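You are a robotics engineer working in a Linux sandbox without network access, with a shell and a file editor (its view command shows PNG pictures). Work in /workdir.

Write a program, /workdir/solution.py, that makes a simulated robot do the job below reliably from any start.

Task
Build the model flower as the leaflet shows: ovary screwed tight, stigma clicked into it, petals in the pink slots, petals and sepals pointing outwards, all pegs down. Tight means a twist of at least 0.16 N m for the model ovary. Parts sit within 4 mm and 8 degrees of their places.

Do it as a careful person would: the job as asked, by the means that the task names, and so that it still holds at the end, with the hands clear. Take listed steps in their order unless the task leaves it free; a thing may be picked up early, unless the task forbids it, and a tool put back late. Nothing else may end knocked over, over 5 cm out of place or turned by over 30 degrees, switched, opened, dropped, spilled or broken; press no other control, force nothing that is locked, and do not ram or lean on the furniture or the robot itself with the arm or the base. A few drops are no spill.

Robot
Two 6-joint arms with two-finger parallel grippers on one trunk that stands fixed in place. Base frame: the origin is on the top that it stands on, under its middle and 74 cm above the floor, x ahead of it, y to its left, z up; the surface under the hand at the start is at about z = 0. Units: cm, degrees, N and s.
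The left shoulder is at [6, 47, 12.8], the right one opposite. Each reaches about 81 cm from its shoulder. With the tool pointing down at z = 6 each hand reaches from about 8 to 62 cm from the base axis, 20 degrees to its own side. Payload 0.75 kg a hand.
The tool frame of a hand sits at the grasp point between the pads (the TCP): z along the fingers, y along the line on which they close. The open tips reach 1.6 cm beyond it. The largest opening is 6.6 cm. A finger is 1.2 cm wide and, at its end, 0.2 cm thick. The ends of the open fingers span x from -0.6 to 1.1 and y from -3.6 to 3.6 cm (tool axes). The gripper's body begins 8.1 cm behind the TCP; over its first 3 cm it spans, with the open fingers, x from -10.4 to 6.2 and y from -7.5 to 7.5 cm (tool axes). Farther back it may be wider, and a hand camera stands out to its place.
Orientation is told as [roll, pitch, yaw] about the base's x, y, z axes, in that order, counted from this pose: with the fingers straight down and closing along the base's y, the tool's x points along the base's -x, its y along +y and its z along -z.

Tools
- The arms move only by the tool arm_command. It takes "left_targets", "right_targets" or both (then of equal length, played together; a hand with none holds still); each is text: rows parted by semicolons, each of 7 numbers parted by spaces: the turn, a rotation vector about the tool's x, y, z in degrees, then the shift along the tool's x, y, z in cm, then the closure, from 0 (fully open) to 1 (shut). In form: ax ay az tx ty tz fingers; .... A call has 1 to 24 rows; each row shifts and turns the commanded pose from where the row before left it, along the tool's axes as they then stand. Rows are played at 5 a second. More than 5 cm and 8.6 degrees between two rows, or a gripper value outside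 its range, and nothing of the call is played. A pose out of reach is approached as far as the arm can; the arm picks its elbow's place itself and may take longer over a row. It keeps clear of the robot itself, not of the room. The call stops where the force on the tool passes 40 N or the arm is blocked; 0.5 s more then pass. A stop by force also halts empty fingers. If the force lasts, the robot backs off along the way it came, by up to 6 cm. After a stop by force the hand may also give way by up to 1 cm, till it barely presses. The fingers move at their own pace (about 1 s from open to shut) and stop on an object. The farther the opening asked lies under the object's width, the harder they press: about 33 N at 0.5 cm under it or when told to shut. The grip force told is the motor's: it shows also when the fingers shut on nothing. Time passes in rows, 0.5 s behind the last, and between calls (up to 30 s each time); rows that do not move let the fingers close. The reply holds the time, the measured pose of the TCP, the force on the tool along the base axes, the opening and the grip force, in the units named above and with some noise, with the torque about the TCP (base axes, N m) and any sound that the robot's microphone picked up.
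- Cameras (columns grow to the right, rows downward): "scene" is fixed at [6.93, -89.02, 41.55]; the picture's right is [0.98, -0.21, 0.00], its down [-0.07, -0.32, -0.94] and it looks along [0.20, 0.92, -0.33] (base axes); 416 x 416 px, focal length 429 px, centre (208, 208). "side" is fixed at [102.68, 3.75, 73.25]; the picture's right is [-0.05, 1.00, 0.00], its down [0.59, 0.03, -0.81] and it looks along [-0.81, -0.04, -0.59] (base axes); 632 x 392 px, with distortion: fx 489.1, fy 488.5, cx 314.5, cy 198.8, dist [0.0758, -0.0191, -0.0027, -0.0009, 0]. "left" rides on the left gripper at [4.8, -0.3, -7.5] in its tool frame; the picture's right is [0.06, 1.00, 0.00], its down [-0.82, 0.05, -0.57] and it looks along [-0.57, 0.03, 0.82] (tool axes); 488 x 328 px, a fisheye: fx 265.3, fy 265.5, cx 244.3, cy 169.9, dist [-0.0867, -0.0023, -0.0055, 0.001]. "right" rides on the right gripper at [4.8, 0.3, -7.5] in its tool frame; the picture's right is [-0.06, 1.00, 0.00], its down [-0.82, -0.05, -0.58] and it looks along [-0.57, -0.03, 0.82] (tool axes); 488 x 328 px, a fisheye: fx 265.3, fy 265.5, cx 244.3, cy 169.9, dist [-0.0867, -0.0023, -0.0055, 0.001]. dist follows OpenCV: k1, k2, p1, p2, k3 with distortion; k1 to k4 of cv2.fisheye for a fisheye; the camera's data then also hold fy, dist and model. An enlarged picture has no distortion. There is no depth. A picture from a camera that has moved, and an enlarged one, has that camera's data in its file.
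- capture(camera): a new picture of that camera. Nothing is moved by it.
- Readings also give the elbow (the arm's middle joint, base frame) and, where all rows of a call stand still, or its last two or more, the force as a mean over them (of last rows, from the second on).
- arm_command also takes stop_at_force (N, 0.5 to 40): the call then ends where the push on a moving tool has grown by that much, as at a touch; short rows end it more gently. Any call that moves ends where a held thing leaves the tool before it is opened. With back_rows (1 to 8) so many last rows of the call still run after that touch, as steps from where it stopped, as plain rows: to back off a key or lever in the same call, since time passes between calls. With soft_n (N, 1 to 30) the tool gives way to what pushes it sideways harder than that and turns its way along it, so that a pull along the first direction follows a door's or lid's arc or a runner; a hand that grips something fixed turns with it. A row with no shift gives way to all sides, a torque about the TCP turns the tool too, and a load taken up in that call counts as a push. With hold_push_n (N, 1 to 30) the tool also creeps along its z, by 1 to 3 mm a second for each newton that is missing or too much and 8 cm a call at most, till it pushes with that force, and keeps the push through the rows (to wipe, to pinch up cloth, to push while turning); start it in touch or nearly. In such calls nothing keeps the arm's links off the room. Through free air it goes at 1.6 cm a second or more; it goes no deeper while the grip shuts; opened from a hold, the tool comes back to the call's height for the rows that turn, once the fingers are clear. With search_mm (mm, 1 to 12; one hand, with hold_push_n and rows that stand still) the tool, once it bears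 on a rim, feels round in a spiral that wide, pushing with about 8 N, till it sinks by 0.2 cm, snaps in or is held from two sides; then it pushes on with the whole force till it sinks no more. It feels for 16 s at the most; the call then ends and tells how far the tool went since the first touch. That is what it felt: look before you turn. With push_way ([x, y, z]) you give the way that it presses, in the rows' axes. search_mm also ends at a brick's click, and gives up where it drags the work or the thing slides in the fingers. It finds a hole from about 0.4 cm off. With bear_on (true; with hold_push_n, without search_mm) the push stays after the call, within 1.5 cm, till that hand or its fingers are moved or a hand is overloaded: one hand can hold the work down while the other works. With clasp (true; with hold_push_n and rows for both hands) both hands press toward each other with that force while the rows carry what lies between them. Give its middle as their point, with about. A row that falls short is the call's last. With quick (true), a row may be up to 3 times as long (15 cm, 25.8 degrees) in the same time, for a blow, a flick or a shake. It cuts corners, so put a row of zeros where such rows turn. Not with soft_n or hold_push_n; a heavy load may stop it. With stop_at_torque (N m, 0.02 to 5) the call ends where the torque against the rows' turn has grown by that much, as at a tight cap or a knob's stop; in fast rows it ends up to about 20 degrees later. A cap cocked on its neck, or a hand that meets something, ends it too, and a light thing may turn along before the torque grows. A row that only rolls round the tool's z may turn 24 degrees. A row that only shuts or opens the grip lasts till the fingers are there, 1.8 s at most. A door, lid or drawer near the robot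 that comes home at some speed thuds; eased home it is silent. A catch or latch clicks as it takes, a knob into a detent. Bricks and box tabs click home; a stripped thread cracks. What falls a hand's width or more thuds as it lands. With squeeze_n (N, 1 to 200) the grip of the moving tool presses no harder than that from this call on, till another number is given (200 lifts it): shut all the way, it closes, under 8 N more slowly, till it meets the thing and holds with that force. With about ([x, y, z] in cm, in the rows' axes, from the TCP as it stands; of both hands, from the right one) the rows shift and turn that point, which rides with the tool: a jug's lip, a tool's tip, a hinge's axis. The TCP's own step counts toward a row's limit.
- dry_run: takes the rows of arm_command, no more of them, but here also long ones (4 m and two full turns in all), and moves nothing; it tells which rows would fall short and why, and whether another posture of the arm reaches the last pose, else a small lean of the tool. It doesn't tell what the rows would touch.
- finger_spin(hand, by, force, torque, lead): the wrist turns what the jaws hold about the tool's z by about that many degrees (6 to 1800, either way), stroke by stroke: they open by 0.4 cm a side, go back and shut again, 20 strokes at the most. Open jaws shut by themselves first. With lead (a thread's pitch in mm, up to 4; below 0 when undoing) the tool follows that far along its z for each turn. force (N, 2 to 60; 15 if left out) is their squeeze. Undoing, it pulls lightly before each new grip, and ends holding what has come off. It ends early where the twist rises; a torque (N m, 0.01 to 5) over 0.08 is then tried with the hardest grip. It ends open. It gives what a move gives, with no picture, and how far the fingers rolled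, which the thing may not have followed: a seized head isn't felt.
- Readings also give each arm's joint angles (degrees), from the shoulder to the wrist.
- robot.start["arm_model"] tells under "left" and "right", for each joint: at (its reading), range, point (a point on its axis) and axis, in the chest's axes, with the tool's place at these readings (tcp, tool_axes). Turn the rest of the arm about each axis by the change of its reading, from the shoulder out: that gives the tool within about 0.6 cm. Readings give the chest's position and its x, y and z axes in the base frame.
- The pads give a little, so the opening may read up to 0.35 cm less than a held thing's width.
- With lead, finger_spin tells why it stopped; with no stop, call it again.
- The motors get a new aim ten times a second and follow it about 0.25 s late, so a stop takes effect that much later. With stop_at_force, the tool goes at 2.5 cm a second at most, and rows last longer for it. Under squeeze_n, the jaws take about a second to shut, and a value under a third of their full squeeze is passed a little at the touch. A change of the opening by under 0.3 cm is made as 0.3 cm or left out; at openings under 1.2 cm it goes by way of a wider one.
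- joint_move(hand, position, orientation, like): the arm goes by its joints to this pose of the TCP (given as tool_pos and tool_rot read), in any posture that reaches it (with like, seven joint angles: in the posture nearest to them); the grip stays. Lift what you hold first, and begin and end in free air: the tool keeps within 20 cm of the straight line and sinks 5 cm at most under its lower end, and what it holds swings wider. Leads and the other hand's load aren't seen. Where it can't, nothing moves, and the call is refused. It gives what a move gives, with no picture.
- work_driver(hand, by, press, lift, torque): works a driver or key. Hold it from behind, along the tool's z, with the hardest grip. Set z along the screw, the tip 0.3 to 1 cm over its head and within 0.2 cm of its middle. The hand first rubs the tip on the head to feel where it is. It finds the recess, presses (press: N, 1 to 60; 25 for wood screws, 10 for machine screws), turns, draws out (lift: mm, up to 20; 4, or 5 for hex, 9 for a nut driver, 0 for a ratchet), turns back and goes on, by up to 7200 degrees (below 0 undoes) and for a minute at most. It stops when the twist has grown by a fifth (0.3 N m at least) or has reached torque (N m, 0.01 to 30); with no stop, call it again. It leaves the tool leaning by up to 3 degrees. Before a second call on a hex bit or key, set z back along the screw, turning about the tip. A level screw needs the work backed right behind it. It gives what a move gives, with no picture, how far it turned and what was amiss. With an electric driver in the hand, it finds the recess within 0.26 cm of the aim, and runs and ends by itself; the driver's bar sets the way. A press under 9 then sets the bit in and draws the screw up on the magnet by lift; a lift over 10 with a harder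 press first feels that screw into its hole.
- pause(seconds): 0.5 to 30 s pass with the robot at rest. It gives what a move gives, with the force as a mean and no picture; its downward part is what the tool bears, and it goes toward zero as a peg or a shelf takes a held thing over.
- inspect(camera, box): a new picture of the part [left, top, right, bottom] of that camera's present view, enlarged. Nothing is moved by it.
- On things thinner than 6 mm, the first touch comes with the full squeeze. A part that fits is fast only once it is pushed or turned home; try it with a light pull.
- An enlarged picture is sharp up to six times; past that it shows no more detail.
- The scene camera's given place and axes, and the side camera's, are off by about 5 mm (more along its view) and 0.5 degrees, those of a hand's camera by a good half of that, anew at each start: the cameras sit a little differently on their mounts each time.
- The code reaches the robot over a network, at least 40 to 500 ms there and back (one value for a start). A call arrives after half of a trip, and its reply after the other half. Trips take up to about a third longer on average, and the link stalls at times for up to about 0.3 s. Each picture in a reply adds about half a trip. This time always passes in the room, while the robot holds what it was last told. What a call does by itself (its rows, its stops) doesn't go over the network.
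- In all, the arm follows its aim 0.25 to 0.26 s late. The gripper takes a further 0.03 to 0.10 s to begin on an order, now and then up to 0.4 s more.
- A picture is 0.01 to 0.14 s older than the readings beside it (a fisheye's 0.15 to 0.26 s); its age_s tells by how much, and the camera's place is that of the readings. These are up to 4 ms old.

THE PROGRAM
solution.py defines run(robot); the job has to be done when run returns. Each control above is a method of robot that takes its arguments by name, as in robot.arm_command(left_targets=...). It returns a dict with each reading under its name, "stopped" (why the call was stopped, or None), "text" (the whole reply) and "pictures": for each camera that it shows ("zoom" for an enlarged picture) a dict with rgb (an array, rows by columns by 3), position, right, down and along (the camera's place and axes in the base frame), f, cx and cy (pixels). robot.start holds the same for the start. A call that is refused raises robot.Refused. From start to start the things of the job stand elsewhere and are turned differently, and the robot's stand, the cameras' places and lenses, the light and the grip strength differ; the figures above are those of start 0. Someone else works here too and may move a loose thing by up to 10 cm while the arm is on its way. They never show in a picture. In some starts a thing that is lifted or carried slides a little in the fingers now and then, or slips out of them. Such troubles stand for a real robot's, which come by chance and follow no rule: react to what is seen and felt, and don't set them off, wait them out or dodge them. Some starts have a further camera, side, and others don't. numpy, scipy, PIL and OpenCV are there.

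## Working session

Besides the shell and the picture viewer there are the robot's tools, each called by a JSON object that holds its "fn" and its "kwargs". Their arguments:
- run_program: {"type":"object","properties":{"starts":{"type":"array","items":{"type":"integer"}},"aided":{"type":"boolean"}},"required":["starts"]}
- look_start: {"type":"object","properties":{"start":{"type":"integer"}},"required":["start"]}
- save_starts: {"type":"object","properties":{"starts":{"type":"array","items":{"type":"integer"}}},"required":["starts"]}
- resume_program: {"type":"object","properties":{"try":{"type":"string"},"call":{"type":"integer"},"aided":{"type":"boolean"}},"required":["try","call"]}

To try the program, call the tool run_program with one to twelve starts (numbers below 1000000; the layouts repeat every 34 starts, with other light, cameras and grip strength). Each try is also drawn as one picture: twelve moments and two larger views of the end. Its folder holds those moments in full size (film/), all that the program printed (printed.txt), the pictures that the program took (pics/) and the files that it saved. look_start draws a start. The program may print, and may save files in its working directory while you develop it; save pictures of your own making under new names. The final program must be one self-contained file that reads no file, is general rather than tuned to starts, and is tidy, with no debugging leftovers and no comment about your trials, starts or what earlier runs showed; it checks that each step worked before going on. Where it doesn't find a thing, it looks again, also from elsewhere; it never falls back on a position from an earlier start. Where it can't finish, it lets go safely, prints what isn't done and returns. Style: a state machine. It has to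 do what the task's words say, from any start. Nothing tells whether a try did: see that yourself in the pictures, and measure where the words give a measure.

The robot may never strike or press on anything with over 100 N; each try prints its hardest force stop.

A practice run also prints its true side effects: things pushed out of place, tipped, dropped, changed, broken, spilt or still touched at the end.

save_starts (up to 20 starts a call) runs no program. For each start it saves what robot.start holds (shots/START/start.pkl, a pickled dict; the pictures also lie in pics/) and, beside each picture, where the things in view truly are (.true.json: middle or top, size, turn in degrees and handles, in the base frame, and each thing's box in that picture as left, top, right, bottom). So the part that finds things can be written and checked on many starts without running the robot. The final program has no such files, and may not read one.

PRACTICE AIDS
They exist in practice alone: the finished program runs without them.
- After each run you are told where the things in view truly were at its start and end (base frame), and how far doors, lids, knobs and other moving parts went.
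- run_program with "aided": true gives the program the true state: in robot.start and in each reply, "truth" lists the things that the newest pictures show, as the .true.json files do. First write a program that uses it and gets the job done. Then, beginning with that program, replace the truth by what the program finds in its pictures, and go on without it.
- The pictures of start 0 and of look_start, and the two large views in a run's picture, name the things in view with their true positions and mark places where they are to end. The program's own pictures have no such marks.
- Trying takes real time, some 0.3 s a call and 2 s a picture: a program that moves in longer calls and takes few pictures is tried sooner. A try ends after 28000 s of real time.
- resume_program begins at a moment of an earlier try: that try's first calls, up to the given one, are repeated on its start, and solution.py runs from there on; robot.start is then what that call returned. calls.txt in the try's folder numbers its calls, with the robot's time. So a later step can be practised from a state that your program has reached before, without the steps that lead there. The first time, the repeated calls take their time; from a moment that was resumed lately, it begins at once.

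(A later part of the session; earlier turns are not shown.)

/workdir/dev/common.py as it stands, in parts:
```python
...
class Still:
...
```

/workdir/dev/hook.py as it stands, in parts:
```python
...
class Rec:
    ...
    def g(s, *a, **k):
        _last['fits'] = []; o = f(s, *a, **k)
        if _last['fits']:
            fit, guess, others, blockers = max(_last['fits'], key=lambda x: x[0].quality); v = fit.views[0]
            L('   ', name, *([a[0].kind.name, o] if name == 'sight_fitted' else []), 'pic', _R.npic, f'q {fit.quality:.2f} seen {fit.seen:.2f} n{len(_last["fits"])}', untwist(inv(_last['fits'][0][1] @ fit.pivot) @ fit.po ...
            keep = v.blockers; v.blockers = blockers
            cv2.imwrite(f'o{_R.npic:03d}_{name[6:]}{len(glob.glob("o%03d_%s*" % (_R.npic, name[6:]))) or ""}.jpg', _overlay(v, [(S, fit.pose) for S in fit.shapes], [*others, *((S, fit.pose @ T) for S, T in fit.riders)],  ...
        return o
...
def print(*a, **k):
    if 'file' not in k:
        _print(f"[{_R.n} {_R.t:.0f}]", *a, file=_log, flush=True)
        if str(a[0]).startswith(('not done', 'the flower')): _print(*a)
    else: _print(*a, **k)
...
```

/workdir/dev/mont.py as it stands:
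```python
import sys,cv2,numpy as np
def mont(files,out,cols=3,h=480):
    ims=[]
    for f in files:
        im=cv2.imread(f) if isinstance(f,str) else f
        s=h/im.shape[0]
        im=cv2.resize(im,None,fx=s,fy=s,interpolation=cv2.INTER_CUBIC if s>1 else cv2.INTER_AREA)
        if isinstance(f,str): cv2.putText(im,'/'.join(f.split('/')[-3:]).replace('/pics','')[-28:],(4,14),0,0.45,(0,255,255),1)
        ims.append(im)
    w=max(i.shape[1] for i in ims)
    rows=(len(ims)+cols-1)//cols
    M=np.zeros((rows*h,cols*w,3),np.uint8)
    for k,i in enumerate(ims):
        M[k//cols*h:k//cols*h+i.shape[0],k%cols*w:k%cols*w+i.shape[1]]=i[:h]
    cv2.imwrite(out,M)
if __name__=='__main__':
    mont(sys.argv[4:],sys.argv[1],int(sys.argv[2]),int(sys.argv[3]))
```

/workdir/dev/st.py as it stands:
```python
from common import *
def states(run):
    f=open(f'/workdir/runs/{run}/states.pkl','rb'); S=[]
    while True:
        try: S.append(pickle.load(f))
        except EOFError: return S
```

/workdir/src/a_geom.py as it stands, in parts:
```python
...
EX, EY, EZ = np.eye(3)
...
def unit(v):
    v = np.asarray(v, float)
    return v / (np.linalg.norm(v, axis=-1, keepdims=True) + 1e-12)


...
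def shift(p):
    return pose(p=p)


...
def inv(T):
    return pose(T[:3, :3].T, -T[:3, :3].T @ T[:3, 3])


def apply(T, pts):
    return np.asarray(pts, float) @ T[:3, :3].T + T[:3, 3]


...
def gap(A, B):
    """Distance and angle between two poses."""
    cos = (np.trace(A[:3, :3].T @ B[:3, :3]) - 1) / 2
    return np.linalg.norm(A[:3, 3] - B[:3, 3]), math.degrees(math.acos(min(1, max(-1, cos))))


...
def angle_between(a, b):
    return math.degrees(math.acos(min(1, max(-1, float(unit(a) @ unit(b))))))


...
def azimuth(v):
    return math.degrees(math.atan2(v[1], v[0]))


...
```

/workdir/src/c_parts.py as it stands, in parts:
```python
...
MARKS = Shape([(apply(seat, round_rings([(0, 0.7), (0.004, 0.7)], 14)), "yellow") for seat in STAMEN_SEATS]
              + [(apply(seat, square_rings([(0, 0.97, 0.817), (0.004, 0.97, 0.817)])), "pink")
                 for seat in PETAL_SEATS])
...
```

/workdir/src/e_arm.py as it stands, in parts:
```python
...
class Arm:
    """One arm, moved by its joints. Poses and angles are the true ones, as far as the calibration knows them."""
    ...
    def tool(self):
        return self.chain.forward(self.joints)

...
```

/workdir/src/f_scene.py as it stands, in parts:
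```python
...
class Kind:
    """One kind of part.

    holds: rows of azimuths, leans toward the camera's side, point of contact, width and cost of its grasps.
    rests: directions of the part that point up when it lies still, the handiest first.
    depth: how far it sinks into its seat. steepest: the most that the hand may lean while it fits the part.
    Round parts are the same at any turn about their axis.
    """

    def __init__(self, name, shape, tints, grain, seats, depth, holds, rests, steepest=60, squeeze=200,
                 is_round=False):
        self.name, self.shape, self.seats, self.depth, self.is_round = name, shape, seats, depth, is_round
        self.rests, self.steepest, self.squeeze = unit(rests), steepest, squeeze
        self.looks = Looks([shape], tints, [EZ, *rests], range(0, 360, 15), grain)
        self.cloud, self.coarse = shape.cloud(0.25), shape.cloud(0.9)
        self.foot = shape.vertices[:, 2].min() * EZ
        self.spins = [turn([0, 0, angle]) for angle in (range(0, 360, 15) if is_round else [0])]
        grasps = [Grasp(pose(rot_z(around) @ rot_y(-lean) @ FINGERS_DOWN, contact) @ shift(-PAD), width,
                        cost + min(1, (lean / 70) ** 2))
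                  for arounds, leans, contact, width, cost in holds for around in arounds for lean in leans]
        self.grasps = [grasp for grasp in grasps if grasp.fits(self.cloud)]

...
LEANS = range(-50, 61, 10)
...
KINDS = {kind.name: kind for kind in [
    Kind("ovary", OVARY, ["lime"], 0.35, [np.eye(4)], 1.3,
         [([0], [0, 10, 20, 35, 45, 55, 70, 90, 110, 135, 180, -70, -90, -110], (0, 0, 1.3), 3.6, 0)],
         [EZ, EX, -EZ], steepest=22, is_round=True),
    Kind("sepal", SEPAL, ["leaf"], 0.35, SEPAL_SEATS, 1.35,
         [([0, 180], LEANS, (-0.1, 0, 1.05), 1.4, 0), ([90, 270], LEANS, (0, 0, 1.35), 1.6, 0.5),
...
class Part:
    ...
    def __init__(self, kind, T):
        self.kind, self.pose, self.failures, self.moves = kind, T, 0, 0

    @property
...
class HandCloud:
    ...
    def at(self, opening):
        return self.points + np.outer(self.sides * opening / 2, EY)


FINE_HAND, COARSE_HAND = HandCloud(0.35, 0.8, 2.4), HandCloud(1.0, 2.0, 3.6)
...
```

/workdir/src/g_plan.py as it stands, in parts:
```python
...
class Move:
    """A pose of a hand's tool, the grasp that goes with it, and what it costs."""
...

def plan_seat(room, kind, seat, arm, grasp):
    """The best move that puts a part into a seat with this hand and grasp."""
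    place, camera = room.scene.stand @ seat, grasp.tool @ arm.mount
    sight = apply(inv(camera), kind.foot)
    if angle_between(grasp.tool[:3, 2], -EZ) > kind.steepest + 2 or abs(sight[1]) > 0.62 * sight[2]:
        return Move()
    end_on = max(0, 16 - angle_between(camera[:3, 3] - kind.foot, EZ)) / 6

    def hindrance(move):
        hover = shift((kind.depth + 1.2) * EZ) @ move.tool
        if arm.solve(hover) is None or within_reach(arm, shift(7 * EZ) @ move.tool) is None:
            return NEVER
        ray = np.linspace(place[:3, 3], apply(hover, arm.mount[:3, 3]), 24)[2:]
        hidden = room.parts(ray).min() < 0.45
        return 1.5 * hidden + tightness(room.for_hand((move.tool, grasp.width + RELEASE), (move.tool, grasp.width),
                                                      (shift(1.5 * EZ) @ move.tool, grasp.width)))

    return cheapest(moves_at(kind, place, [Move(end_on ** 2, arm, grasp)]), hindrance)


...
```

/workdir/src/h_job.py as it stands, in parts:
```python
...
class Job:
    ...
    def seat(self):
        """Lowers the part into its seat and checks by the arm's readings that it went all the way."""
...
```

{"fn": "run_program", "kwargs": {"starts": [19,20,22,23,25,26,27,29,30,31,32]}}

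```text
start 19: the program ran to its end; ended at 84 s after 51 calls; force stops 0; side effects: none; picture: runs/025_start19/film.png
truly, at the start (base frame, cm): flower model stand middle [33.0, 0.8, 6.3], turned -150.0 degrees; model petal middle [24.4, 43.3, 2.8], turned -93.0 degrees; model sepal middle [22.8, -14.2, 2.0], turned 149.0 degrees; model stamen middle [36.5, -16.5, 4.8], turned -90.0 degrees; model petal middle [20.4, 35.0, 1.4], turned -90.0 degrees; model sepal middle [21.1, -21.5, 2.0], turned -90.0 degrees; model stamen middle [36.5, -21.5, 4.8], turned -90.0 degrees; model petal middle [23.4, 26.1, 2.8], turned -93.0 degrees; model sepal middle [8.7, -34.8, 0.9], turned 88.0 degrees; model stamen middle [36.5, -26.5, 4.8], turned -90.0 degrees; model petal middle [38.9, 43.8, 1.4], turned 74.0 degrees; model sepal middle [16.4, -27.2, 1.8], turned -88.0 degrees; model stamen middle [36.5, -31.5, 4.8], turned -90.0 degrees; model petal middle [34.9, 34.0, 2.8], turned -93.0 degrees; model sepal middle [21.1, -36.5, 2.0], turned -90.0 degrees; model stamen middle [36.5, -36.5, 4.8], turned -90.0 degrees
truly, at the end (base frame, cm): flower model stand middle [33.0, 0.8, 6.3], turned -150.0 degrees; model petal middle [24.4, 43.3, 2.8], turned -93.0 degrees; model sepal middle [22.8, -14.2, 2.0], turned 149.0 degrees; model stamen middle [36.5, -16.5, 4.8], turned -90.0 degrees; model petal middle [20.4, 35.0, 1.4], turned -90.0 degrees; model sepal middle [21.1, -21.5, 2.0], turned -90.0 degrees; model stamen middle [36.5, -21.5, 4.8], turned -90.0 degrees; model petal middle [23.4, 26.1, 2.8], turned -93.0 degrees; model sepal middle [8.7, -34.8, 0.9], turned 88.0 degrees; model stamen middle [36.5, -26.5, 4.8], turned -90.0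 degrees; model petal middle [38.9, 43.8, 1.4], turned 74.0 degrees; model sepal middle [16.4, -27.2, 1.8], turned -88.0 degrees; model stamen middle [36.5, -31.5, 4.8], turned -90.0 degrees; model petal middle [34.9, 34.0, 2.8], turned -93.0 degrees; model sepal middle [21.1, -36.5, 2.0], turned -90.0 degrees; model stamen middle [36.5, -36.5, 4.8], turned -90.0 degrees
t 84.0 calls 51 pics 23

start 20: the program ran to its end; ended at 87 s after 51 calls; force stops 0; side effects: none; picture: runs/025_start20/film.png
truly, at the start (base frame, cm): flower model stand middle [34.5, -1.0, 6.3], turned -27.0 degrees; model petal middle [21.2, 39.8, 1.4], turned -102.0 degrees; model sepal middle [35.5, -18.4, 2.0], turned -140.0 degrees; model stamen middle [42.4, -21.1, 4.8], turned -90.0 degrees; model petal middle [28.4, 29.9, 2.8], turned -81.0 degrees; model sepal middle [27.0, -26.0, 2.0], turned -90.0 degrees; model stamen middle [42.4, -26.1, 4.8], turned -90.0 degrees; model petal middle [29.7, 21.4, 2.8], turned -81.0 degrees; model sepal middle [8.5, -29.0, 0.9], turned 93.0 degrees; model stamen middle [42.3, -31.1, 4.8], turned -90.0 degrees; model petal middle [38.0, 40.1, 2.8], turned -81.0 degrees; model sepal middle [26.9, -36.0, 2.0], turned -90.0 degrees; model stamen middle [42.3, -36.1, 4.8], turned -90.0 degrees; model petal middle [39.3, 31.6, 2.8], turned -81.0 degrees; model sepal middle [26.9, -41.0, 2.0], turned -90.0 degrees; model stamen middle [42.3, -41.1, 4.8], turned -90.0 degrees
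truly, at the end (base frame, cm): flower model stand middle [34.5, -1.0, 6.3], turned -27.0 degrees; model petal middle [21.2, 39.8, 1.4], turned -102.0 degrees; model sepal middle [35.5, -18.4, 2.0], turned -140.0 degrees; model stamen middle [42.4, -21.1, 4.8], turned -90.0 degrees; model petal middle [28.4, 29.9, 2.8], turned -81.0 degrees; model sepal middle [27.0, -26.0, 2.0], turned -90.0 degrees; model stamen middle [42.4, -26.1, 4.8], turned -90.0 degrees; model petal middle [29.7, 21.4, 2.8], turned -81.0 degrees; model sepal middle [8.5, -29.0, 0.9], turned 93.0 degrees; model stamen middle [42.3, -31.1, 4.8], turned -90.0 degrees; model petal middle [38.0, 40.1, 2.8], turned -81.0 degrees; model sepal middle [26.9, -36.0, 2.0], turned -90.0 degrees; model stamen middle [42.3, -36.1, 4.8], turned -90.0 degrees; model petal middle [39.3, 31.6, 2.8], turned -81.0 degrees; model sepal middle [26.9, -41.0, 2.0], turned -90.0 degrees; model stamen middle [42.3, -41.1, 4.8], turned -90.0 degrees
t 86.8 calls 51 pics 23

start 22: the program ran to its end; ended at 70 s after 51 calls; force stops 0; side effects: none; picture: runs/025_start22/film.png
truly, at the start (base frame, cm): flower model stand middle [28.3, 4.2, 6.3], turned 11.0 degrees; model petal middle [24.2, 37.7, 2.8], turned -91.0 degrees; model sepal middle [23.0, -16.1, 2.0], turned -92.0 degrees; model stamen middle [38.4, -16.5, 4.8], turned -92.0 degrees; model petal middle [24.1, 29.1, 2.8], turned -91.0 degrees; model sepal middle [22.9, -21.1, 2.0], turned -92.0 degrees; model stamen middle [38.3, -21.5, 4.8], turned -92.0 degrees; model petal middle [24.0, 20.5, 2.8], turned -91.0 degrees; model sepal middle [9.3, -30.3, 0.9], turned 101.0 degrees; model stamen middle [38.2, -26.5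, 4.8], turned -92.0 degrees; model petal middle [36.2, 41.2, 1.4], turned -141.0 degrees; model sepal middle [12.7, -22.2, 0.9], turned -104.0 degrees; model stamen middle [38.0, -31.5, 4.8], turned -92.0 degrees; model petal middle [35.1, 29.0, 2.8], turned -91.0 degrees; model sepal middle [21.3, -38.9, 1.9], turned 40.0 degrees; model stamen middle [37.9, -36.5, 4.8], turned -92.0 degrees
truly, at the end (base frame, cm): flower model stand middle [28.3, 4.2, 6.3], turned 11.0 degrees; model petal middle [24.2, 37.7, 2.8], turned -91.0 degrees; model sepal middle [23.0, -16.1, 2.0], turned -92.0 degrees; model stamen middle [38.4, -16.5, 4.8], turned -92.0 degrees; model petal middle [24.1, 29.1, 2.8], turned -91.0 degrees; model sepal middle [22.9, -21.1, 2.0], turned -92.0 degrees; model stamen middle [38.3, -21.5, 4.8], turned -92.0 degrees; model petal middle [24.0, 20.5, 2.8], turned -91.0 degrees; model sepal middle [9.3, -30.3, 0.9], turned 101.0 degrees; model stamen middle [38.2, -26.5, 4.8], turned -92.0 degrees; model petal middle [36.2, 41.2, 1.4], turned -141.0 degrees; model sepal middle [12.7, -22.2, 0.9], turned -104.0 degrees; model stamen middle [38.0, -31.5, 4.8], turned -92.0 degrees; model petal middle [35.1, 29.0, 2.8], turned -91.0 degrees; model sepal middle [21.3, -38.9, 1.9], turned 40.0 degrees; model stamen middle [37.9, -36.5, 4.8], turned -92.0 degrees
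t 70.1 calls 51 pics 23

start 23: the program ran to its end; ended at 75 s after 51 calls; force stops 0; side effects: none; picture: runs/025_start23/film.png
truly, at the start (base frame, cm): flower model stand middle [35.8, -3.2, 6.3], turned -53.0 degrees; model petal middle [27.2, 36.7, 2.8], turned -89.0 degrees; model sepal middle [32.0, -18.8, 1.9], turned 165.0 degrees; model stamen middle [43.3, -22.5, 4.8], turned -95.0 degrees; model petal middle [27.3, 28.1, 2.8], turned -89.0 degrees; model sepal middle [27.5, -26.1, 2.0], turned -95.0 degrees; model stamen middle [42.9, -27.4, 4.8], turned -95.0 degrees; model petal middle [27.4, 19.5, 2.8], turned -89.0 degrees; model sepal middle [9.9, -27.1, 0.9], turned -19.0 degrees; model stamen middle [42.5, -32.4, 4.8], turned -95.0 degrees; model petal middle [38.3, 36.8, 2.8], turned -89.0 degrees; model sepal middle [26.7, -36.1, 2.0], turned -95.0 degrees; model stamen middle [42.0, -37.4, 4.8], turned -95.0 degrees; model petal middle [44.5, 27.1, 1.4], turned 78.0 degrees; model sepal middle [26.2, -41.0, 2.0], turned -95.0 degrees; model stamen middle [41.6, -42.4, 4.8], turned -95.0 degrees
truly, at the end (base frame, cm): flower model stand middle [35.8, -3.2, 6.3], turned -53.0 degrees; model petal middle [27.2, 36.7, 2.8], turned -89.0 degrees; model sepal middle [32.0, -18.8, 1.9], turned 165.0 degrees; model stamen middle [43.3, -22.5, 4.8], turned -95.0 degrees; model petal middle [27.3, 28.1, 2.8], turned -89.0 degrees; model sepal middle [27.5, -26.1, 2.0], turned -95.0 degrees; model stamen middle [42.9, -27.4, 4.8], turned -95.0 degrees; model petal middle [27.4, 19.5, 2.8], turned -89.0 degrees; model sepal middle [9.9, -27.1, 0.9], turned -19.0 degrees; model stamen middle [42.5, -32.4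, 4.8], turned -95.0 degrees; model petal middle [38.3, 36.8, 2.8], turned -89.0 degrees; model sepal middle [26.7, -36.1, 2.0], turned -95.0 degrees; model stamen middle [42.0, -37.4, 4.8], turned -95.0 degrees; model petal middle [44.5, 27.1, 1.4], turned 78.0 degrees; model sepal middle [26.2, -41.0, 2.0], turned -95.0 degrees; model stamen middle [41.6, -42.4, 4.8], turned -95.0 degrees
t 75.0 calls 51 pics 23

start 25: the program ran to its end; ended at 74 s after 51 calls; force stops 0; side effects: none; picture: runs/025_start25/film.png
truly, at the start (base frame, cm): flower model stand middle [33.4, 4.9, 6.3], turned -1.0 degrees; model petal middle [24.6, 40.1, 2.8], turned -83.0 degrees; model sepal middle [26.7, -17.8, 2.0], turned -85.0 degrees; model stamen middle [42.0, -16.5, 4.8], turned -85.0 degrees; model petal middle [25.7, 31.5, 2.8], turned -83.0 degrees; model sepal middle [36.7, -13.9, 1.8], turned 152.0 degrees; model stamen middle [42.4, -21.5, 4.8], turned -85.0 degrees; model petal middle [28.1, 20.7, 1.4], turned -28.0 degrees; model sepal middle [20.1, -26.0, 1.6], turned -49.0 degrees; model stamen middle [42.8, -26.5, 4.8], turned -85.0 degrees; model petal middle [35.5, 41.4, 2.8], turned -83.0 degrees; model sepal middle [11.9, -26.2, 0.9], turned -113.0 degrees; model stamen middle [43.2, -31.5, 4.8], turned -85.0 degrees; model petal middle [36.6, 32.9, 2.8], turned -83.0 degrees; model sepal middle [28.3, -37.7, 2.0], turned -85.0 degrees; model stamen middle [43.7, -36.5, 4.8], turned -85.0 degrees
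truly, at the end (base frame, cm): flower model stand middle [33.4, 4.9, 6.3], turned -1.0 degrees; model petal middle [24.6, 40.1, 2.8], turned -83.0 degrees; model sepal middle [26.7, -17.8, 2.0], turned -85.0 degrees; model stamen middle [42.0, -16.5, 4.8], turned -85.0 degrees; model petal middle [25.7, 31.5, 2.8], turned -83.0 degrees; model sepal middle [36.7, -13.9, 1.8], turned 152.0 degrees; model stamen middle [42.4, -21.5, 4.8], turned -85.0 degrees; model petal middle [28.1, 20.7, 1.4], turned -28.0 degrees; model sepal middle [20.1, -26.0, 1.6], turned -49.0 degrees; model stamen middle [42.8, -26.5, 4.8], turned -85.0 degrees; model petal middle [35.5, 41.4, 2.8], turned -83.0 degrees; model sepal middle [11.9, -26.2, 0.9], turned -113.0 degrees; model stamen middle [43.2, -31.5, 4.8], turned -85.0 degrees; model petal middle [36.6, 32.9, 2.8], turned -83.0 degrees; model sepal middle [28.3, -37.7, 2.0], turned -85.0 degrees; model stamen middle [43.7, -36.5, 4.8], turned -85.0 degrees
t 73.3 calls 51 pics 23

start 26: the program ran to its end; ended at 70 s after 51 calls; force stops 0; side effects: none; picture: runs/025_start26/film.png
truly, at the start (base frame, cm): flower model stand middle [25.4, 1.9, 6.3], turned -29.0 degrees; model petal middle [24.3, 40.5, 2.8], turned -93.0 degrees; model sepal middle [22.3, -14.1, 2.0], turned -89.0 degrees; model stamen middle [37.7, -13.9, 4.8], turned -89.0 degrees; model petal middle [23.8, 31.9, 2.8], turned -93.0 degrees; model sepal middle [22.3, -19.1, 2.0], turned -89.0 degrees; model stamen middle [37.7, -18.9, 4.8], turned -89.0 degrees; model petal middle [23.4, 23.3, 2.8], turned -93.0 degrees; model sepal middle [10.6, -34.0, 0.9], turned -164.0 degrees; model stamen middle [37.8, -23.9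, 4.8], turned -89.0 degrees; model petal middle [37.9, 43.3, 1.4], turned -131.0 degrees; model sepal middle [22.5, -29.1, 2.0], turned -89.0 degrees; model stamen middle [37.9, -28.9, 4.8], turned -89.0 degrees; model petal middle [34.8, 31.3, 2.8], turned -93.0 degrees; model sepal middle [21.4, -39.3, 1.5], turned -19.0 degrees; model stamen middle [37.9, -33.9, 4.8], turned -89.0 degrees
truly, at the end (base frame, cm): flower model stand middle [25.4, 1.9, 6.3], turned -29.0 degrees; model petal middle [24.3, 40.5, 2.8], turned -93.0 degrees; model sepal middle [22.3, -14.1, 2.0], turned -89.0 degrees; model stamen middle [37.7, -13.9, 4.8], turned -89.0 degrees; model petal middle [23.8, 31.9, 2.8], turned -93.0 degrees; model sepal middle [22.3, -19.1, 2.0], turned -89.0 degrees; model stamen middle [37.7, -18.9, 4.8], turned -89.0 degrees; model petal middle [23.4, 23.3, 2.8], turned -93.0 degrees; model sepal middle [10.6, -34.0, 0.9], turned -164.0 degrees; model stamen middle [37.8, -23.9, 4.8], turned -89.0 degrees; model petal middle [37.9, 43.3, 1.4], turned -131.0 degrees; model sepal middle [22.5, -29.1, 2.0], turned -89.0 degrees; model stamen middle [37.9, -28.9, 4.8], turned -89.0 degrees; model petal middle [34.8, 31.3, 2.8], turned -93.0 degrees; model sepal middle [21.4, -39.3, 1.5], turned -19.0 degrees; model stamen middle [37.9, -33.9, 4.8], turned -89.0 degrees
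t 69.4 calls 51 pics 23

start 27: the program ran to its end; ended at 70 s after 51 calls; force stops 0; side effects: none; picture: runs/025_start27/film.png
truly, at the start (base frame, cm): flower model stand middle [36.3, -1.4, 6.3], turned 169.0 degrees; model petal middle [26.6, 37.4, 2.8], turned -91.0 degrees; model sepal middle [26.6, -20.9, 2.0], turned -87.0 degrees; model stamen middle [42.0, -20.3, 4.8], turned -87.0 degrees; model petal middle [26.4, 28.8, 2.8], turned -91.0 degrees; model sepal middle [26.8, -25.9, 2.0], turned -87.0 degrees; model stamen middle [42.2, -25.3, 4.8], turned -87.0 degrees; model petal middle [26.2, 20.3, 2.8], turned -91.0 degrees; model sepal middle [27.0, -30.9, 2.0], turned -87.0 degrees; model stamen middle [42.4, -30.2, 4.8], turned -87.0 degrees; model petal middle [45.3, 40.9, 0.5], turned -154.0 degrees; model sepal middle [10.9, -28.3, 0.9], turned -63.0 degrees; model stamen middle [42.6, -35.2, 4.8], turned -87.0 degrees; model petal middle [37.4, 28.6, 2.8], turned -91.0 degrees; model sepal middle [27.2, -44.1, 1.8], turned 52.0 degrees; model stamen middle [42.9, -40.2, 4.8], turned -87.0 degrees
truly, at the end (base frame, cm): flower model stand middle [36.3, -1.4, 6.3], turned 169.0 degrees; model petal middle [26.6, 37.4, 2.8], turned -91.0 degrees; model sepal middle [26.6, -20.9, 2.0], turned -87.0 degrees; model stamen middle [42.0, -20.3, 4.8], turned -87.0 degrees; model petal middle [26.4, 28.8, 2.8], turned -91.0 degrees; model sepal middle [26.8, -25.9, 2.0], turned -87.0 degrees; model stamen middle [42.2, -25.3, 4.8], turned -87.0 degrees; model petal middle [26.2, 20.3, 2.8], turned -91.0 degrees; model sepal middle [27.0, -30.9, 2.0], turned -87.0 degrees; model stamen middle [42.4, -30.2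, 4.8], turned -87.0 degrees; model petal middle [45.3, 40.9, 0.5], turned -154.0 degrees; model sepal middle [10.9, -28.3, 0.9], turned -63.0 degrees; model stamen middle [42.6, -35.2, 4.8], turned -87.0 degrees; model petal middle [37.4, 28.6, 2.8], turned -91.0 degrees; model sepal middle [27.2, -44.1, 1.8], turned 52.0 degrees; model stamen middle [42.9, -40.2, 4.8], turned -87.0 degrees
t 69.5 calls 51 pics 23

start 29: the program ran to its end; ended at 79 s after 51 calls; force stops 0; side effects: none; picture: runs/025_start29/film.png
truly, at the start (base frame, cm): flower model stand middle [31.8, -2.9, 6.3], turned 26.0 degrees; model petal middle [21.8, 36.8, 1.4], turned -129.0 degrees; model sepal middle [36.2, -19.4, 2.0], turned -160.0 degrees; model stamen middle [43.7, -21.8, 4.8], turned -92.0 degrees; model petal middle [27.6, 26.0, 2.8], turned -89.0 degrees; model sepal middle [28.1, -26.2, 2.0], turned -92.0 degrees; model stamen middle [43.5, -26.8, 4.8], turned -92.0 degrees; model petal middle [27.8, 17.4, 2.8], turned -89.0 degrees; model sepal middle [27.9, -31.2, 2.0], turned -92.0 degrees; model stamen middle [43.3, -31.8, 4.8], turned -92.0 degrees; model petal middle [38.4, 34.8, 2.8], turned -89.0 degrees; model sepal middle [11.8, -30.5, 0.9], turned -133.0 degrees; model stamen middle [43.1, -36.8, 4.8], turned -92.0 degrees; model petal middle [38.6, 26.2, 2.8], turned -89.0 degrees; model sepal middle [27.5, -41.2, 2.0], turned -92.0 degrees; model stamen middle [42.9, -41.8, 4.8], turned -92.0 degrees
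truly, at the end (base frame, cm): flower model stand middle [31.8, -2.9, 6.3], turned 26.0 degrees; model petal middle [21.8, 36.8, 1.4], turned -129.0 degrees; model sepal middle [36.2, -19.4, 2.0], turned -160.0 degrees; model stamen middle [43.7, -21.8, 4.8], turned -92.0 degrees; model petal middle [27.6, 26.0, 2.8], turned -89.0 degrees; model sepal middle [28.1, -26.2, 2.0], turned -92.0 degrees; model stamen middle [43.5, -26.8, 4.8], turned -92.0 degrees; model petal middle [27.8, 17.4, 2.8], turned -89.0 degrees; model sepal middle [27.9, -31.2, 2.0], turned -92.0 degrees; model stamen middle [43.3, -31.8, 4.8], turned -92.0 degrees; model petal middle [38.4, 34.8, 2.8], turned -89.0 degrees; model sepal middle [11.8, -30.5, 0.9], turned -133.0 degrees; model stamen middle [43.1, -36.8, 4.8], turned -92.0 degrees; model petal middle [38.6, 26.2, 2.8], turned -89.0 degrees; model sepal middle [27.5, -41.2, 2.0], turned -92.0 degrees; model stamen middle [42.9, -41.8, 4.8], turned -92.0 degrees
t 78.8 calls 51 pics 23

start 30: the program ran to its end; ended at 83 s after 51 calls; force stops 0; side effects: none; picture: runs/025_start30/film.png
truly, at the start (base frame, cm): flower model stand middle [30.0, 0.2, 6.3], turned -62.0 degrees; model petal middle [26.7, 41.9, 1.4], turned 129.0 degrees; model sepal middle [26.3, -21.3, 2.0], turned -85.0 degrees; model stamen middle [41.6, -19.8, 4.8], turned -85.0 degrees; model petal middle [26.7, 30.0, 2.8], turned -94.0 degrees; model sepal middle [26.8, -26.2, 2.0], turned -85.0 degrees; model stamen middle [42.1, -24.8, 4.8], turned -85.0 degrees; model petal middle [26.1, 21.4, 2.8], turned -94.0 degrees; model sepal middle [27.2, -31.2, 2.0], turned -85.0 degrees; model stamen middle [42.6, -29.8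, 4.8], turned -85.0 degrees; model petal middle [38.4, 37.7, 2.8], turned -94.0 degrees; model sepal middle [27.7, -36.2, 2.0], turned -85.0 degrees; model stamen middle [43.0, -34.7, 4.8], turned -85.0 degrees; model petal middle [37.7, 29.2, 2.8], turned -94.0 degrees; model sepal middle [28.2, -41.2, 2.0], turned -85.0 degrees; model stamen middle [43.5, -39.7, 4.8], turned -85.0 degrees
truly, at the end (base frame, cm): flower model stand middle [30.0, 0.2, 6.3], turned -62.0 degrees; model petal middle [26.7, 41.9, 1.4], turned 129.0 degrees; model sepal middle [26.3, -21.3, 2.0], turned -85.0 degrees; model stamen middle [41.6, -19.8, 4.8], turned -85.0 degrees; model petal middle [26.7, 30.0, 2.8], turned -94.0 degrees; model sepal middle [26.8, -26.2, 2.0], turned -85.0 degrees; model stamen middle [42.1, -24.8, 4.8], turned -85.0 degrees; model petal middle [26.1, 21.4, 2.8], turned -94.0 degrees; model sepal middle [27.2, -31.2, 2.0], turned -85.0 degrees; model stamen middle [42.6, -29.8, 4.8], turned -85.0 degrees; model petal middle [38.4, 37.7, 2.8], turned -94.0 degrees; model sepal middle [27.7, -36.2, 2.0], turned -85.0 degrees; model stamen middle [43.0, -34.7, 4.8], turned -85.0 degrees; model petal middle [37.7, 29.2, 2.8], turned -94.0 degrees; model sepal middle [28.2, -41.2, 2.0], turned -85.0 degrees; model stamen middle [43.5, -39.7, 4.8], turned -85.0 degrees
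t 82.6 calls 51 pics 23

start 31: the program ran to its end; ended at 71 s after 51 calls; force stops 0; side effects: none; picture: runs/025_start31/film.png
truly, at the start (base frame, cm): flower model stand middle [32.3, -1.9, 6.3], turned -6.0 degrees; model petal middle [26.6, 34.0, 2.8], turned -85.0 degrees; model sepal middle [26.6, -20.7, 2.0], turned -91.0 degrees; model stamen middle [42.1, -20.9, 4.8], turned -91.0 degrees; model petal middle [27.4, 25.5, 2.8], turned -85.0 degrees; model sepal middle [26.6, -25.7, 2.0], turned -91.0 degrees; model stamen middle [42.0, -25.9, 4.8], turned -91.0 degrees; model petal middle [28.1, 16.9, 2.8], turned -85.0 degrees; model sepal middle [9.2, -26.5, 0.9], turned 88.0 degrees; model stamen middle [41.9, -30.9, 4.8], turned -91.0 degrees; model petal middle [37.6, 35.0, 2.8], turned -85.0 degrees; model sepal middle [12.8, -33.6, 0.9], turned 77.0 degrees; model stamen middle [41.8, -35.9, 4.8], turned -91.0 degrees; model petal middle [38.3, 26.4, 2.8], turned -85.0 degrees; model sepal middle [26.4, -40.7, 2.0], turned -91.0 degrees; model stamen middle [41.8, -40.9, 4.8], turned -91.0 degrees
truly, at the end (base frame, cm): flower model stand middle [32.3, -1.9, 6.3], turned -6.0 degrees; model petal middle [26.6, 34.0, 2.8], turned -85.0 degrees; model sepal middle [26.6, -20.7, 2.0], turned -91.0 degrees; model stamen middle [42.1, -20.9, 4.8], turned -91.0 degrees; model petal middle [27.4, 25.5, 2.8], turned -85.0 degrees; model sepal middle [26.6, -25.7, 2.0], turned -91.0 degrees; model stamen middle [42.0, -25.9, 4.8], turned -91.0 degrees; model petal middle [28.1, 16.9, 2.8], turned -85.0 degrees; model sepal middle [9.2, -26.5, 0.9], turned 88.0 degrees; model stamen middle [41.9, -30.9, 4.8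], turned -91.0 degrees; model petal middle [37.6, 35.0, 2.8], turned -85.0 degrees; model sepal middle [12.8, -33.6, 0.9], turned 77.0 degrees; model stamen middle [41.8, -35.9, 4.8], turned -91.0 degrees; model petal middle [38.3, 26.4, 2.8], turned -85.0 degrees; model sepal middle [26.4, -40.7, 2.0], turned -91.0 degrees; model stamen middle [41.8, -40.9, 4.8], turned -91.0 degrees
t 70.5 calls 51 pics 23

start 32: the program ran to its end; ended at 86 s after 51 calls; force stops 0; side effects: none; picture: runs/025_start32/film.png
truly, at the start (base frame, cm): flower model stand middle [34.6, -7.4, 6.3], turned -168.0 degrees; model petal middle [24.5, 28.3, 2.8], turned -72.0 degrees; model sepal middle [22.1, -24.5, 1.9], turned -64.0 degrees; model stamen middle [41.5, -26.5, 4.8], turned -90.0 degrees; model petal middle [27.1, 20.1, 2.8], turned -72.0 degrees; model sepal middle [26.1, -31.5, 2.0], turned -90.0 degrees; model stamen middle [41.5, -31.5, 4.8], turned -90.0 degrees; model petal middle [29.7, 12.0, 2.8], turned -72.0 degrees; model sepal middle [13.0, -33.2, 0.9], turned 128.0 degrees; model stamen middle [41.5, -36.5, 4.8], turned -90.0 degrees; model petal middle [38.2, 35.5, 1.4], turned -179.0 degrees; model sepal middle [26.1, -41.5, 2.0], turned -90.0 degrees; model stamen middle [41.5, -41.5, 4.8], turned -90.0 degrees; model petal middle [37.6, 23.5, 2.8], turned -72.0 degrees; model sepal middle [26.1, -46.5, 2.0], turned -90.0 degrees; model stamen middle [41.5, -46.5, 4.8], turned -90.0 degrees
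truly, at the end (base frame, cm): flower model stand middle [34.6, -7.4, 6.3], turned -168.0 degrees; model petal middle [24.5, 28.3, 2.8], turned -72.0 degrees; model sepal middle [22.1, -24.5, 1.9], turned -64.0 degrees; model stamen middle [41.5, -26.5, 4.8], turned -90.0 degrees; model petal middle [27.1, 20.1, 2.8], turned -72.0 degrees; model sepal middle [26.1, -31.5, 2.0], turned -90.0 degrees; model stamen middle [41.5, -31.5, 4.8], turned -90.0 degrees; model petal middle [29.7, 12.0, 2.8], turned -72.0 degrees; model sepal middle [13.0, -33.2, 0.9], turned 128.0 degrees; model stamen middle [41.5, -36.5, 4.8], turned -90.0 degrees; model petal middle [38.2, 35.5, 1.4], turned -179.0 degrees; model sepal middle [26.1, -41.5, 2.0], turned -90.0 degrees; model stamen middle [41.5, -41.5, 4.8], turned -90.0 degrees; model petal middle [37.6, 23.5, 2.8], turned -72.0 degrees; model sepal middle [26.1, -46.5, 2.0], turned -90.0 degrees; model stamen middle [41.5, -46.5, 4.8], turned -90.0 degrees
t 85.5 calls 51 pics 23
```

```bash
cd /workdir && python3 dev/t22.py | grep -E "^(19|20|22|23|25|26|27|29|30|31|32):"
```

```text
19: ovary [42.7 11.1  2. ] ax[0.1 1.  0.1] stigma [  9.  -24.2   0.9] ax[-0.9 -0.5  0. ]   47
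20: ovary [42.8 21.3  3.8] ax[ 0.2 -1.  -0. ]   50
22: ovary [37.6 19.   3.9] ax[ 0.2 -1.  -0. ]   47
23: ovary [40.5 15.9  3.8] ax[ 0.7 -0.7 -0. ]   50
25: BAD sepal[ 28.3 -37.7   2. ] t3 e1.4 t6; BAD stamen[ 42.  -16.5   4.8] t0 e1.3 t1; BAD stamen[ 42.4 -21.5   4.8] t0 e1.4 t1; BAD stamen[ 42.8 -26.5   4.8] t0 e1.5 t0; BAD stamen[ 43.2 -31.5   4.8] t0 e1.5 t1; BAD stamen[ 43.7 -36.5   4.8] t0 e1.6 t1; ovary [37.2 25.2  3.9] ax[-0.  0.  1.]   48
26: ovary [41.  16.1  2.1] ax[ 1.   0.2 -0. ]   46
27: ovary [35.1 21.   3.7] ax[0.6 0.8 0. ]   50
29: BAD sepal[ 11.8 -30.5   0.9] t20 e0.8 t163; BAD sepal[ 27.9 -31.2   2. ] t4 e1.5 t173; BAD sepal[ 28.1 -26.2   2. ] t3 e1.4 t173; ovary [43.3 18.   3.6] ax[ 0.6 -0.8 -0. ]   52
30: ovary [38.9  9.1  2.2] ax[ 0.6  0.8 -0. ]   51
31: ovary [34.3  6.5  2.1] ax[ 1.  -0.2 -0. ] stigma [ 19.3 -38.2   0.8] ax[-0.1 -1.   0. ]   51
32: ovary [44.1  9.9  2.6] ax[-0.   1.   0.3]   52
```

```bash
cd /workdir
python3 - <<'E'
p='src/f_scene.py'; s=open(p).read()
s=s.replace('''         [([0], [0, 10, 20, 35, 45, 55, 70, 90, 110, 135, 180, -70, -90, -110], (0, 0, 1.3), 3.6, 0)],
         [EZ, EX, -EZ], steepest=22, is_round=True),''','''         [([0], [*LEANS, 75, 90, 105, 120, 135, 180, -75, -90, -105, -120, -135], (0, 0, 1.3), 3.6, 0)],
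         [EZ, EX, -EZ], is_round=True),''')
s=s.replace('''    depth: how far it sinks into its seat. steepest: the most that the hand may lean while it fits the part.
''','''    depth: how far it sinks into its seat. squeeze: the hardest grip that it gets, in N.
''')
s=s.replace('''depth, holds, rests, steepest=60, squeeze=200,
                 is_round=False):''','''depth, holds, rests, squeeze=200, is_round=False):''')
s=s.replace("self.rests, self.steepest, self.squeeze = unit(rests), steepest, squeeze","self.rests, self.squeeze = unit(rests), squeeze")
s=s.replace('''        self.kind, self.pose, self.failures, self.moves = kind, T, 0, 0
''','''        self.kind, self.pose, self.failures, self.moves = kind, T, [], 0

    def stigma_of(self, hold):
        pass
''').replace('''    def stigma_of(self, hold):
        pass
''','''    def bad_luck(self, hold):
        """Cost of trying a hold that is like those that have failed on this part."""
        return sum(0.3 + 3 * (failed.arm is hold.arm) * math.exp(-(gap(failed.grasp.tool, hold.grasp.tool)[1] / 15) ** 2)
                   for failed in self.failures)
''')
open(p,'w').write(s)
p='src/g_plan.py'; s=open(p).read()
s=s.replace('''def plan_seat(room, kind, seat, arm, grasp):
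    """The best move that puts a part into a seat with this hand and grasp."""
    place, camera = room.scene.stand @ seat, grasp.tool @ arm.mount
    sight = apply(inv(camera), kind.foot)
    if angle_between(grasp.tool[:3, 2], -EZ) > kind.steepest + 2 or abs(sight[1]) > 0.62 * sight[2]:
        return Move()
    end_on = max(0, 16 - angle_between(camera[:3, 3] - kind.foot, EZ)) / 6
''','''def marks_in_view(kind, arm, grasp):
    """The share of the disc's marks that the camera sees past the fingers and a part that hangs over its seat."""
    camera = grasp.tool @ arm.mount
    body = apply(inv(camera), np.vstack([kind.cloud, apply(grasp.tool, FINE_HAND.at(grasp.width))]))
    marks = apply(inv(shift(2 * EZ) @ kind.seats[0] @ camera), MARKS.vertices[::3])
    clear = cKDTree(unit(body)).query(unit(marks))[0] > 0.06
    return np.mean(clear & (np.abs(marks[:, :2]).max(1) < 0.7 * marks[:, 2]))


def plan_seat(room, kind, seat, arm, grasp):
    """The best move that puts a part into a seat with this hand and grasp."""
    place, camera = room.scene.stand @ seat, grasp.tool @ arm.mount
    sight = apply(inv(camera), kind.foot)
    if angle_between(grasp.tool[:3, 2], -EZ) > 62 or abs(sight[1]) > 0.62 * sight[2]:
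        return Move()
    end_on = max(0, 16 - angle_between(camera[:3, 3] - kind.foot, EZ)) / 6
''')
open(p,'w').write(s)
E
cat > dev/t23.py <<'E'
from common import *
SC=pickle.load(open('dev/scenes2.pkl','rb')); arm=Arm(Still(SC[9][4]),'left')
def gname(g): return f"{azimuth(g.tool[:3,1])-90:.0f}/{math.degrees(math.atan2(g.tool[2,0],-g.tool[2,2])):.0f}"
for K in KINDS.values():
    print(K.name,' '.join(f"{gname(g)}:{marks_in_view(K,arm,g):.2f}" for g in K.grasps if angle_between(g.tool[:3,2],-EZ)<62))
E
python3 dev/t23.py; grep -A12 "FETCH petal" runs/021_start2/log.txt runs/017_start10/log.txt | grep "FETCH\|sight_stand" | sed 's/.*log.txt.//' | awk '{ if ($3=="FETCH") printf "\n%s ", $(NF-1); else printf "q%s s%s ", $7,$9}'
```

```text
ovary 0/50:0.21 0/40:0.24 0/30:0.42 0/20:0.40 0/10:0.42 0/0:0.42 0/-10:0.49 0/-20:0.54 0/-30:0.54 0/-40:0.54 0/-50:0.60 0/-60:0.72
sepal 0/50:0.73 0/40:0.57 0/30:0.49 0/20:0.54 0/10:0.49 0/0:0.37 0/-10:0.30 0/-20:0.25 0/-30:0.25 0/-40:0.25 0/-50:0.25 0/-60:0.27 -180/50:0.15 -180/40:0.19 -180/30:0.18 -180/20:0.15 -180/10:0.07 -180/0:0.10 -180/-10:0.07 -180/-20:0.09 -180/-30:0.04 -180/-40:0.10 -180/-50:0.07 -180/-60:0.28 90/50:0.39 90/40:0.40 90/30:0.43 90/20:0.43 90/10:0.45 90/0:0.46 90/-10:0.46 90/-20:0.51 90/-30:0.58 90/-40:0.57 90/-50:0.54 90/-60:0.51 -90/50:0.39 -90/40:0.39 -90/30:0.37 -90/20:0.37 -90/10:0.48 -90/0:0.49 -90/-10:0.45 -90/-20:0.46 -90/-30:0.60 -90/-40:0.52 -90/-50:0.46 -90/-60:0.48
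petal 0/10:0.39 0/0:0.39 0/-10:0.37 0/-20:0.36 0/-30:0.36 0/-40:0.36 0/-50:0.34 0/-60:0.34 -180/50:0.07 -180/40:0.16 -180/30:0.16 -180/20:0.15 -180/10:0.15 -180/0:0.15 -180/-10:0.12 -180/-20:0.10 -180/-30:0.01
stigma 0/50:0.16 0/40:0.19 0/30:0.30 0/20:0.43 0/10:0.58 0/0:0.73 0/-10:0.55 0/-20:0.39 0/-30:0.21 0/-40:0.10 0/-50:0.00 0/-60:0.00
stamen 0/50:0.22 0/40:0.45 0/30:0.63 0/20:0.73 0/10:0.57 0/0:0.42 0/-10:0.37 0/-20:0.12 0/-30:0.09 0/-40:0.01 0/-50:0.00 0/-60:0.00

0/10 q0.99 s0.52 q0.98 s0.32 
-180/0 q0.91 s0.32 q0.71 s0.16 
0/0 q0.95 s0.54 q0.89 s0.30 
0/0 q0.98 s0.45 q0.93 s0.24 
0/0 q0.92 s0.46 q0.90 s0.27 
0/10 q0.99 s0.56 q0.96 s0.31 
0/0 q0.97 s0.64 q1.00 s0.37 
-180/0 q0.89 s0.26 q0.61 s0.13 
-180/0 q0.88 s0.17 q0.72 s0.10 
0/0 q0.93 s0.47 q0.85 s0.27 
```

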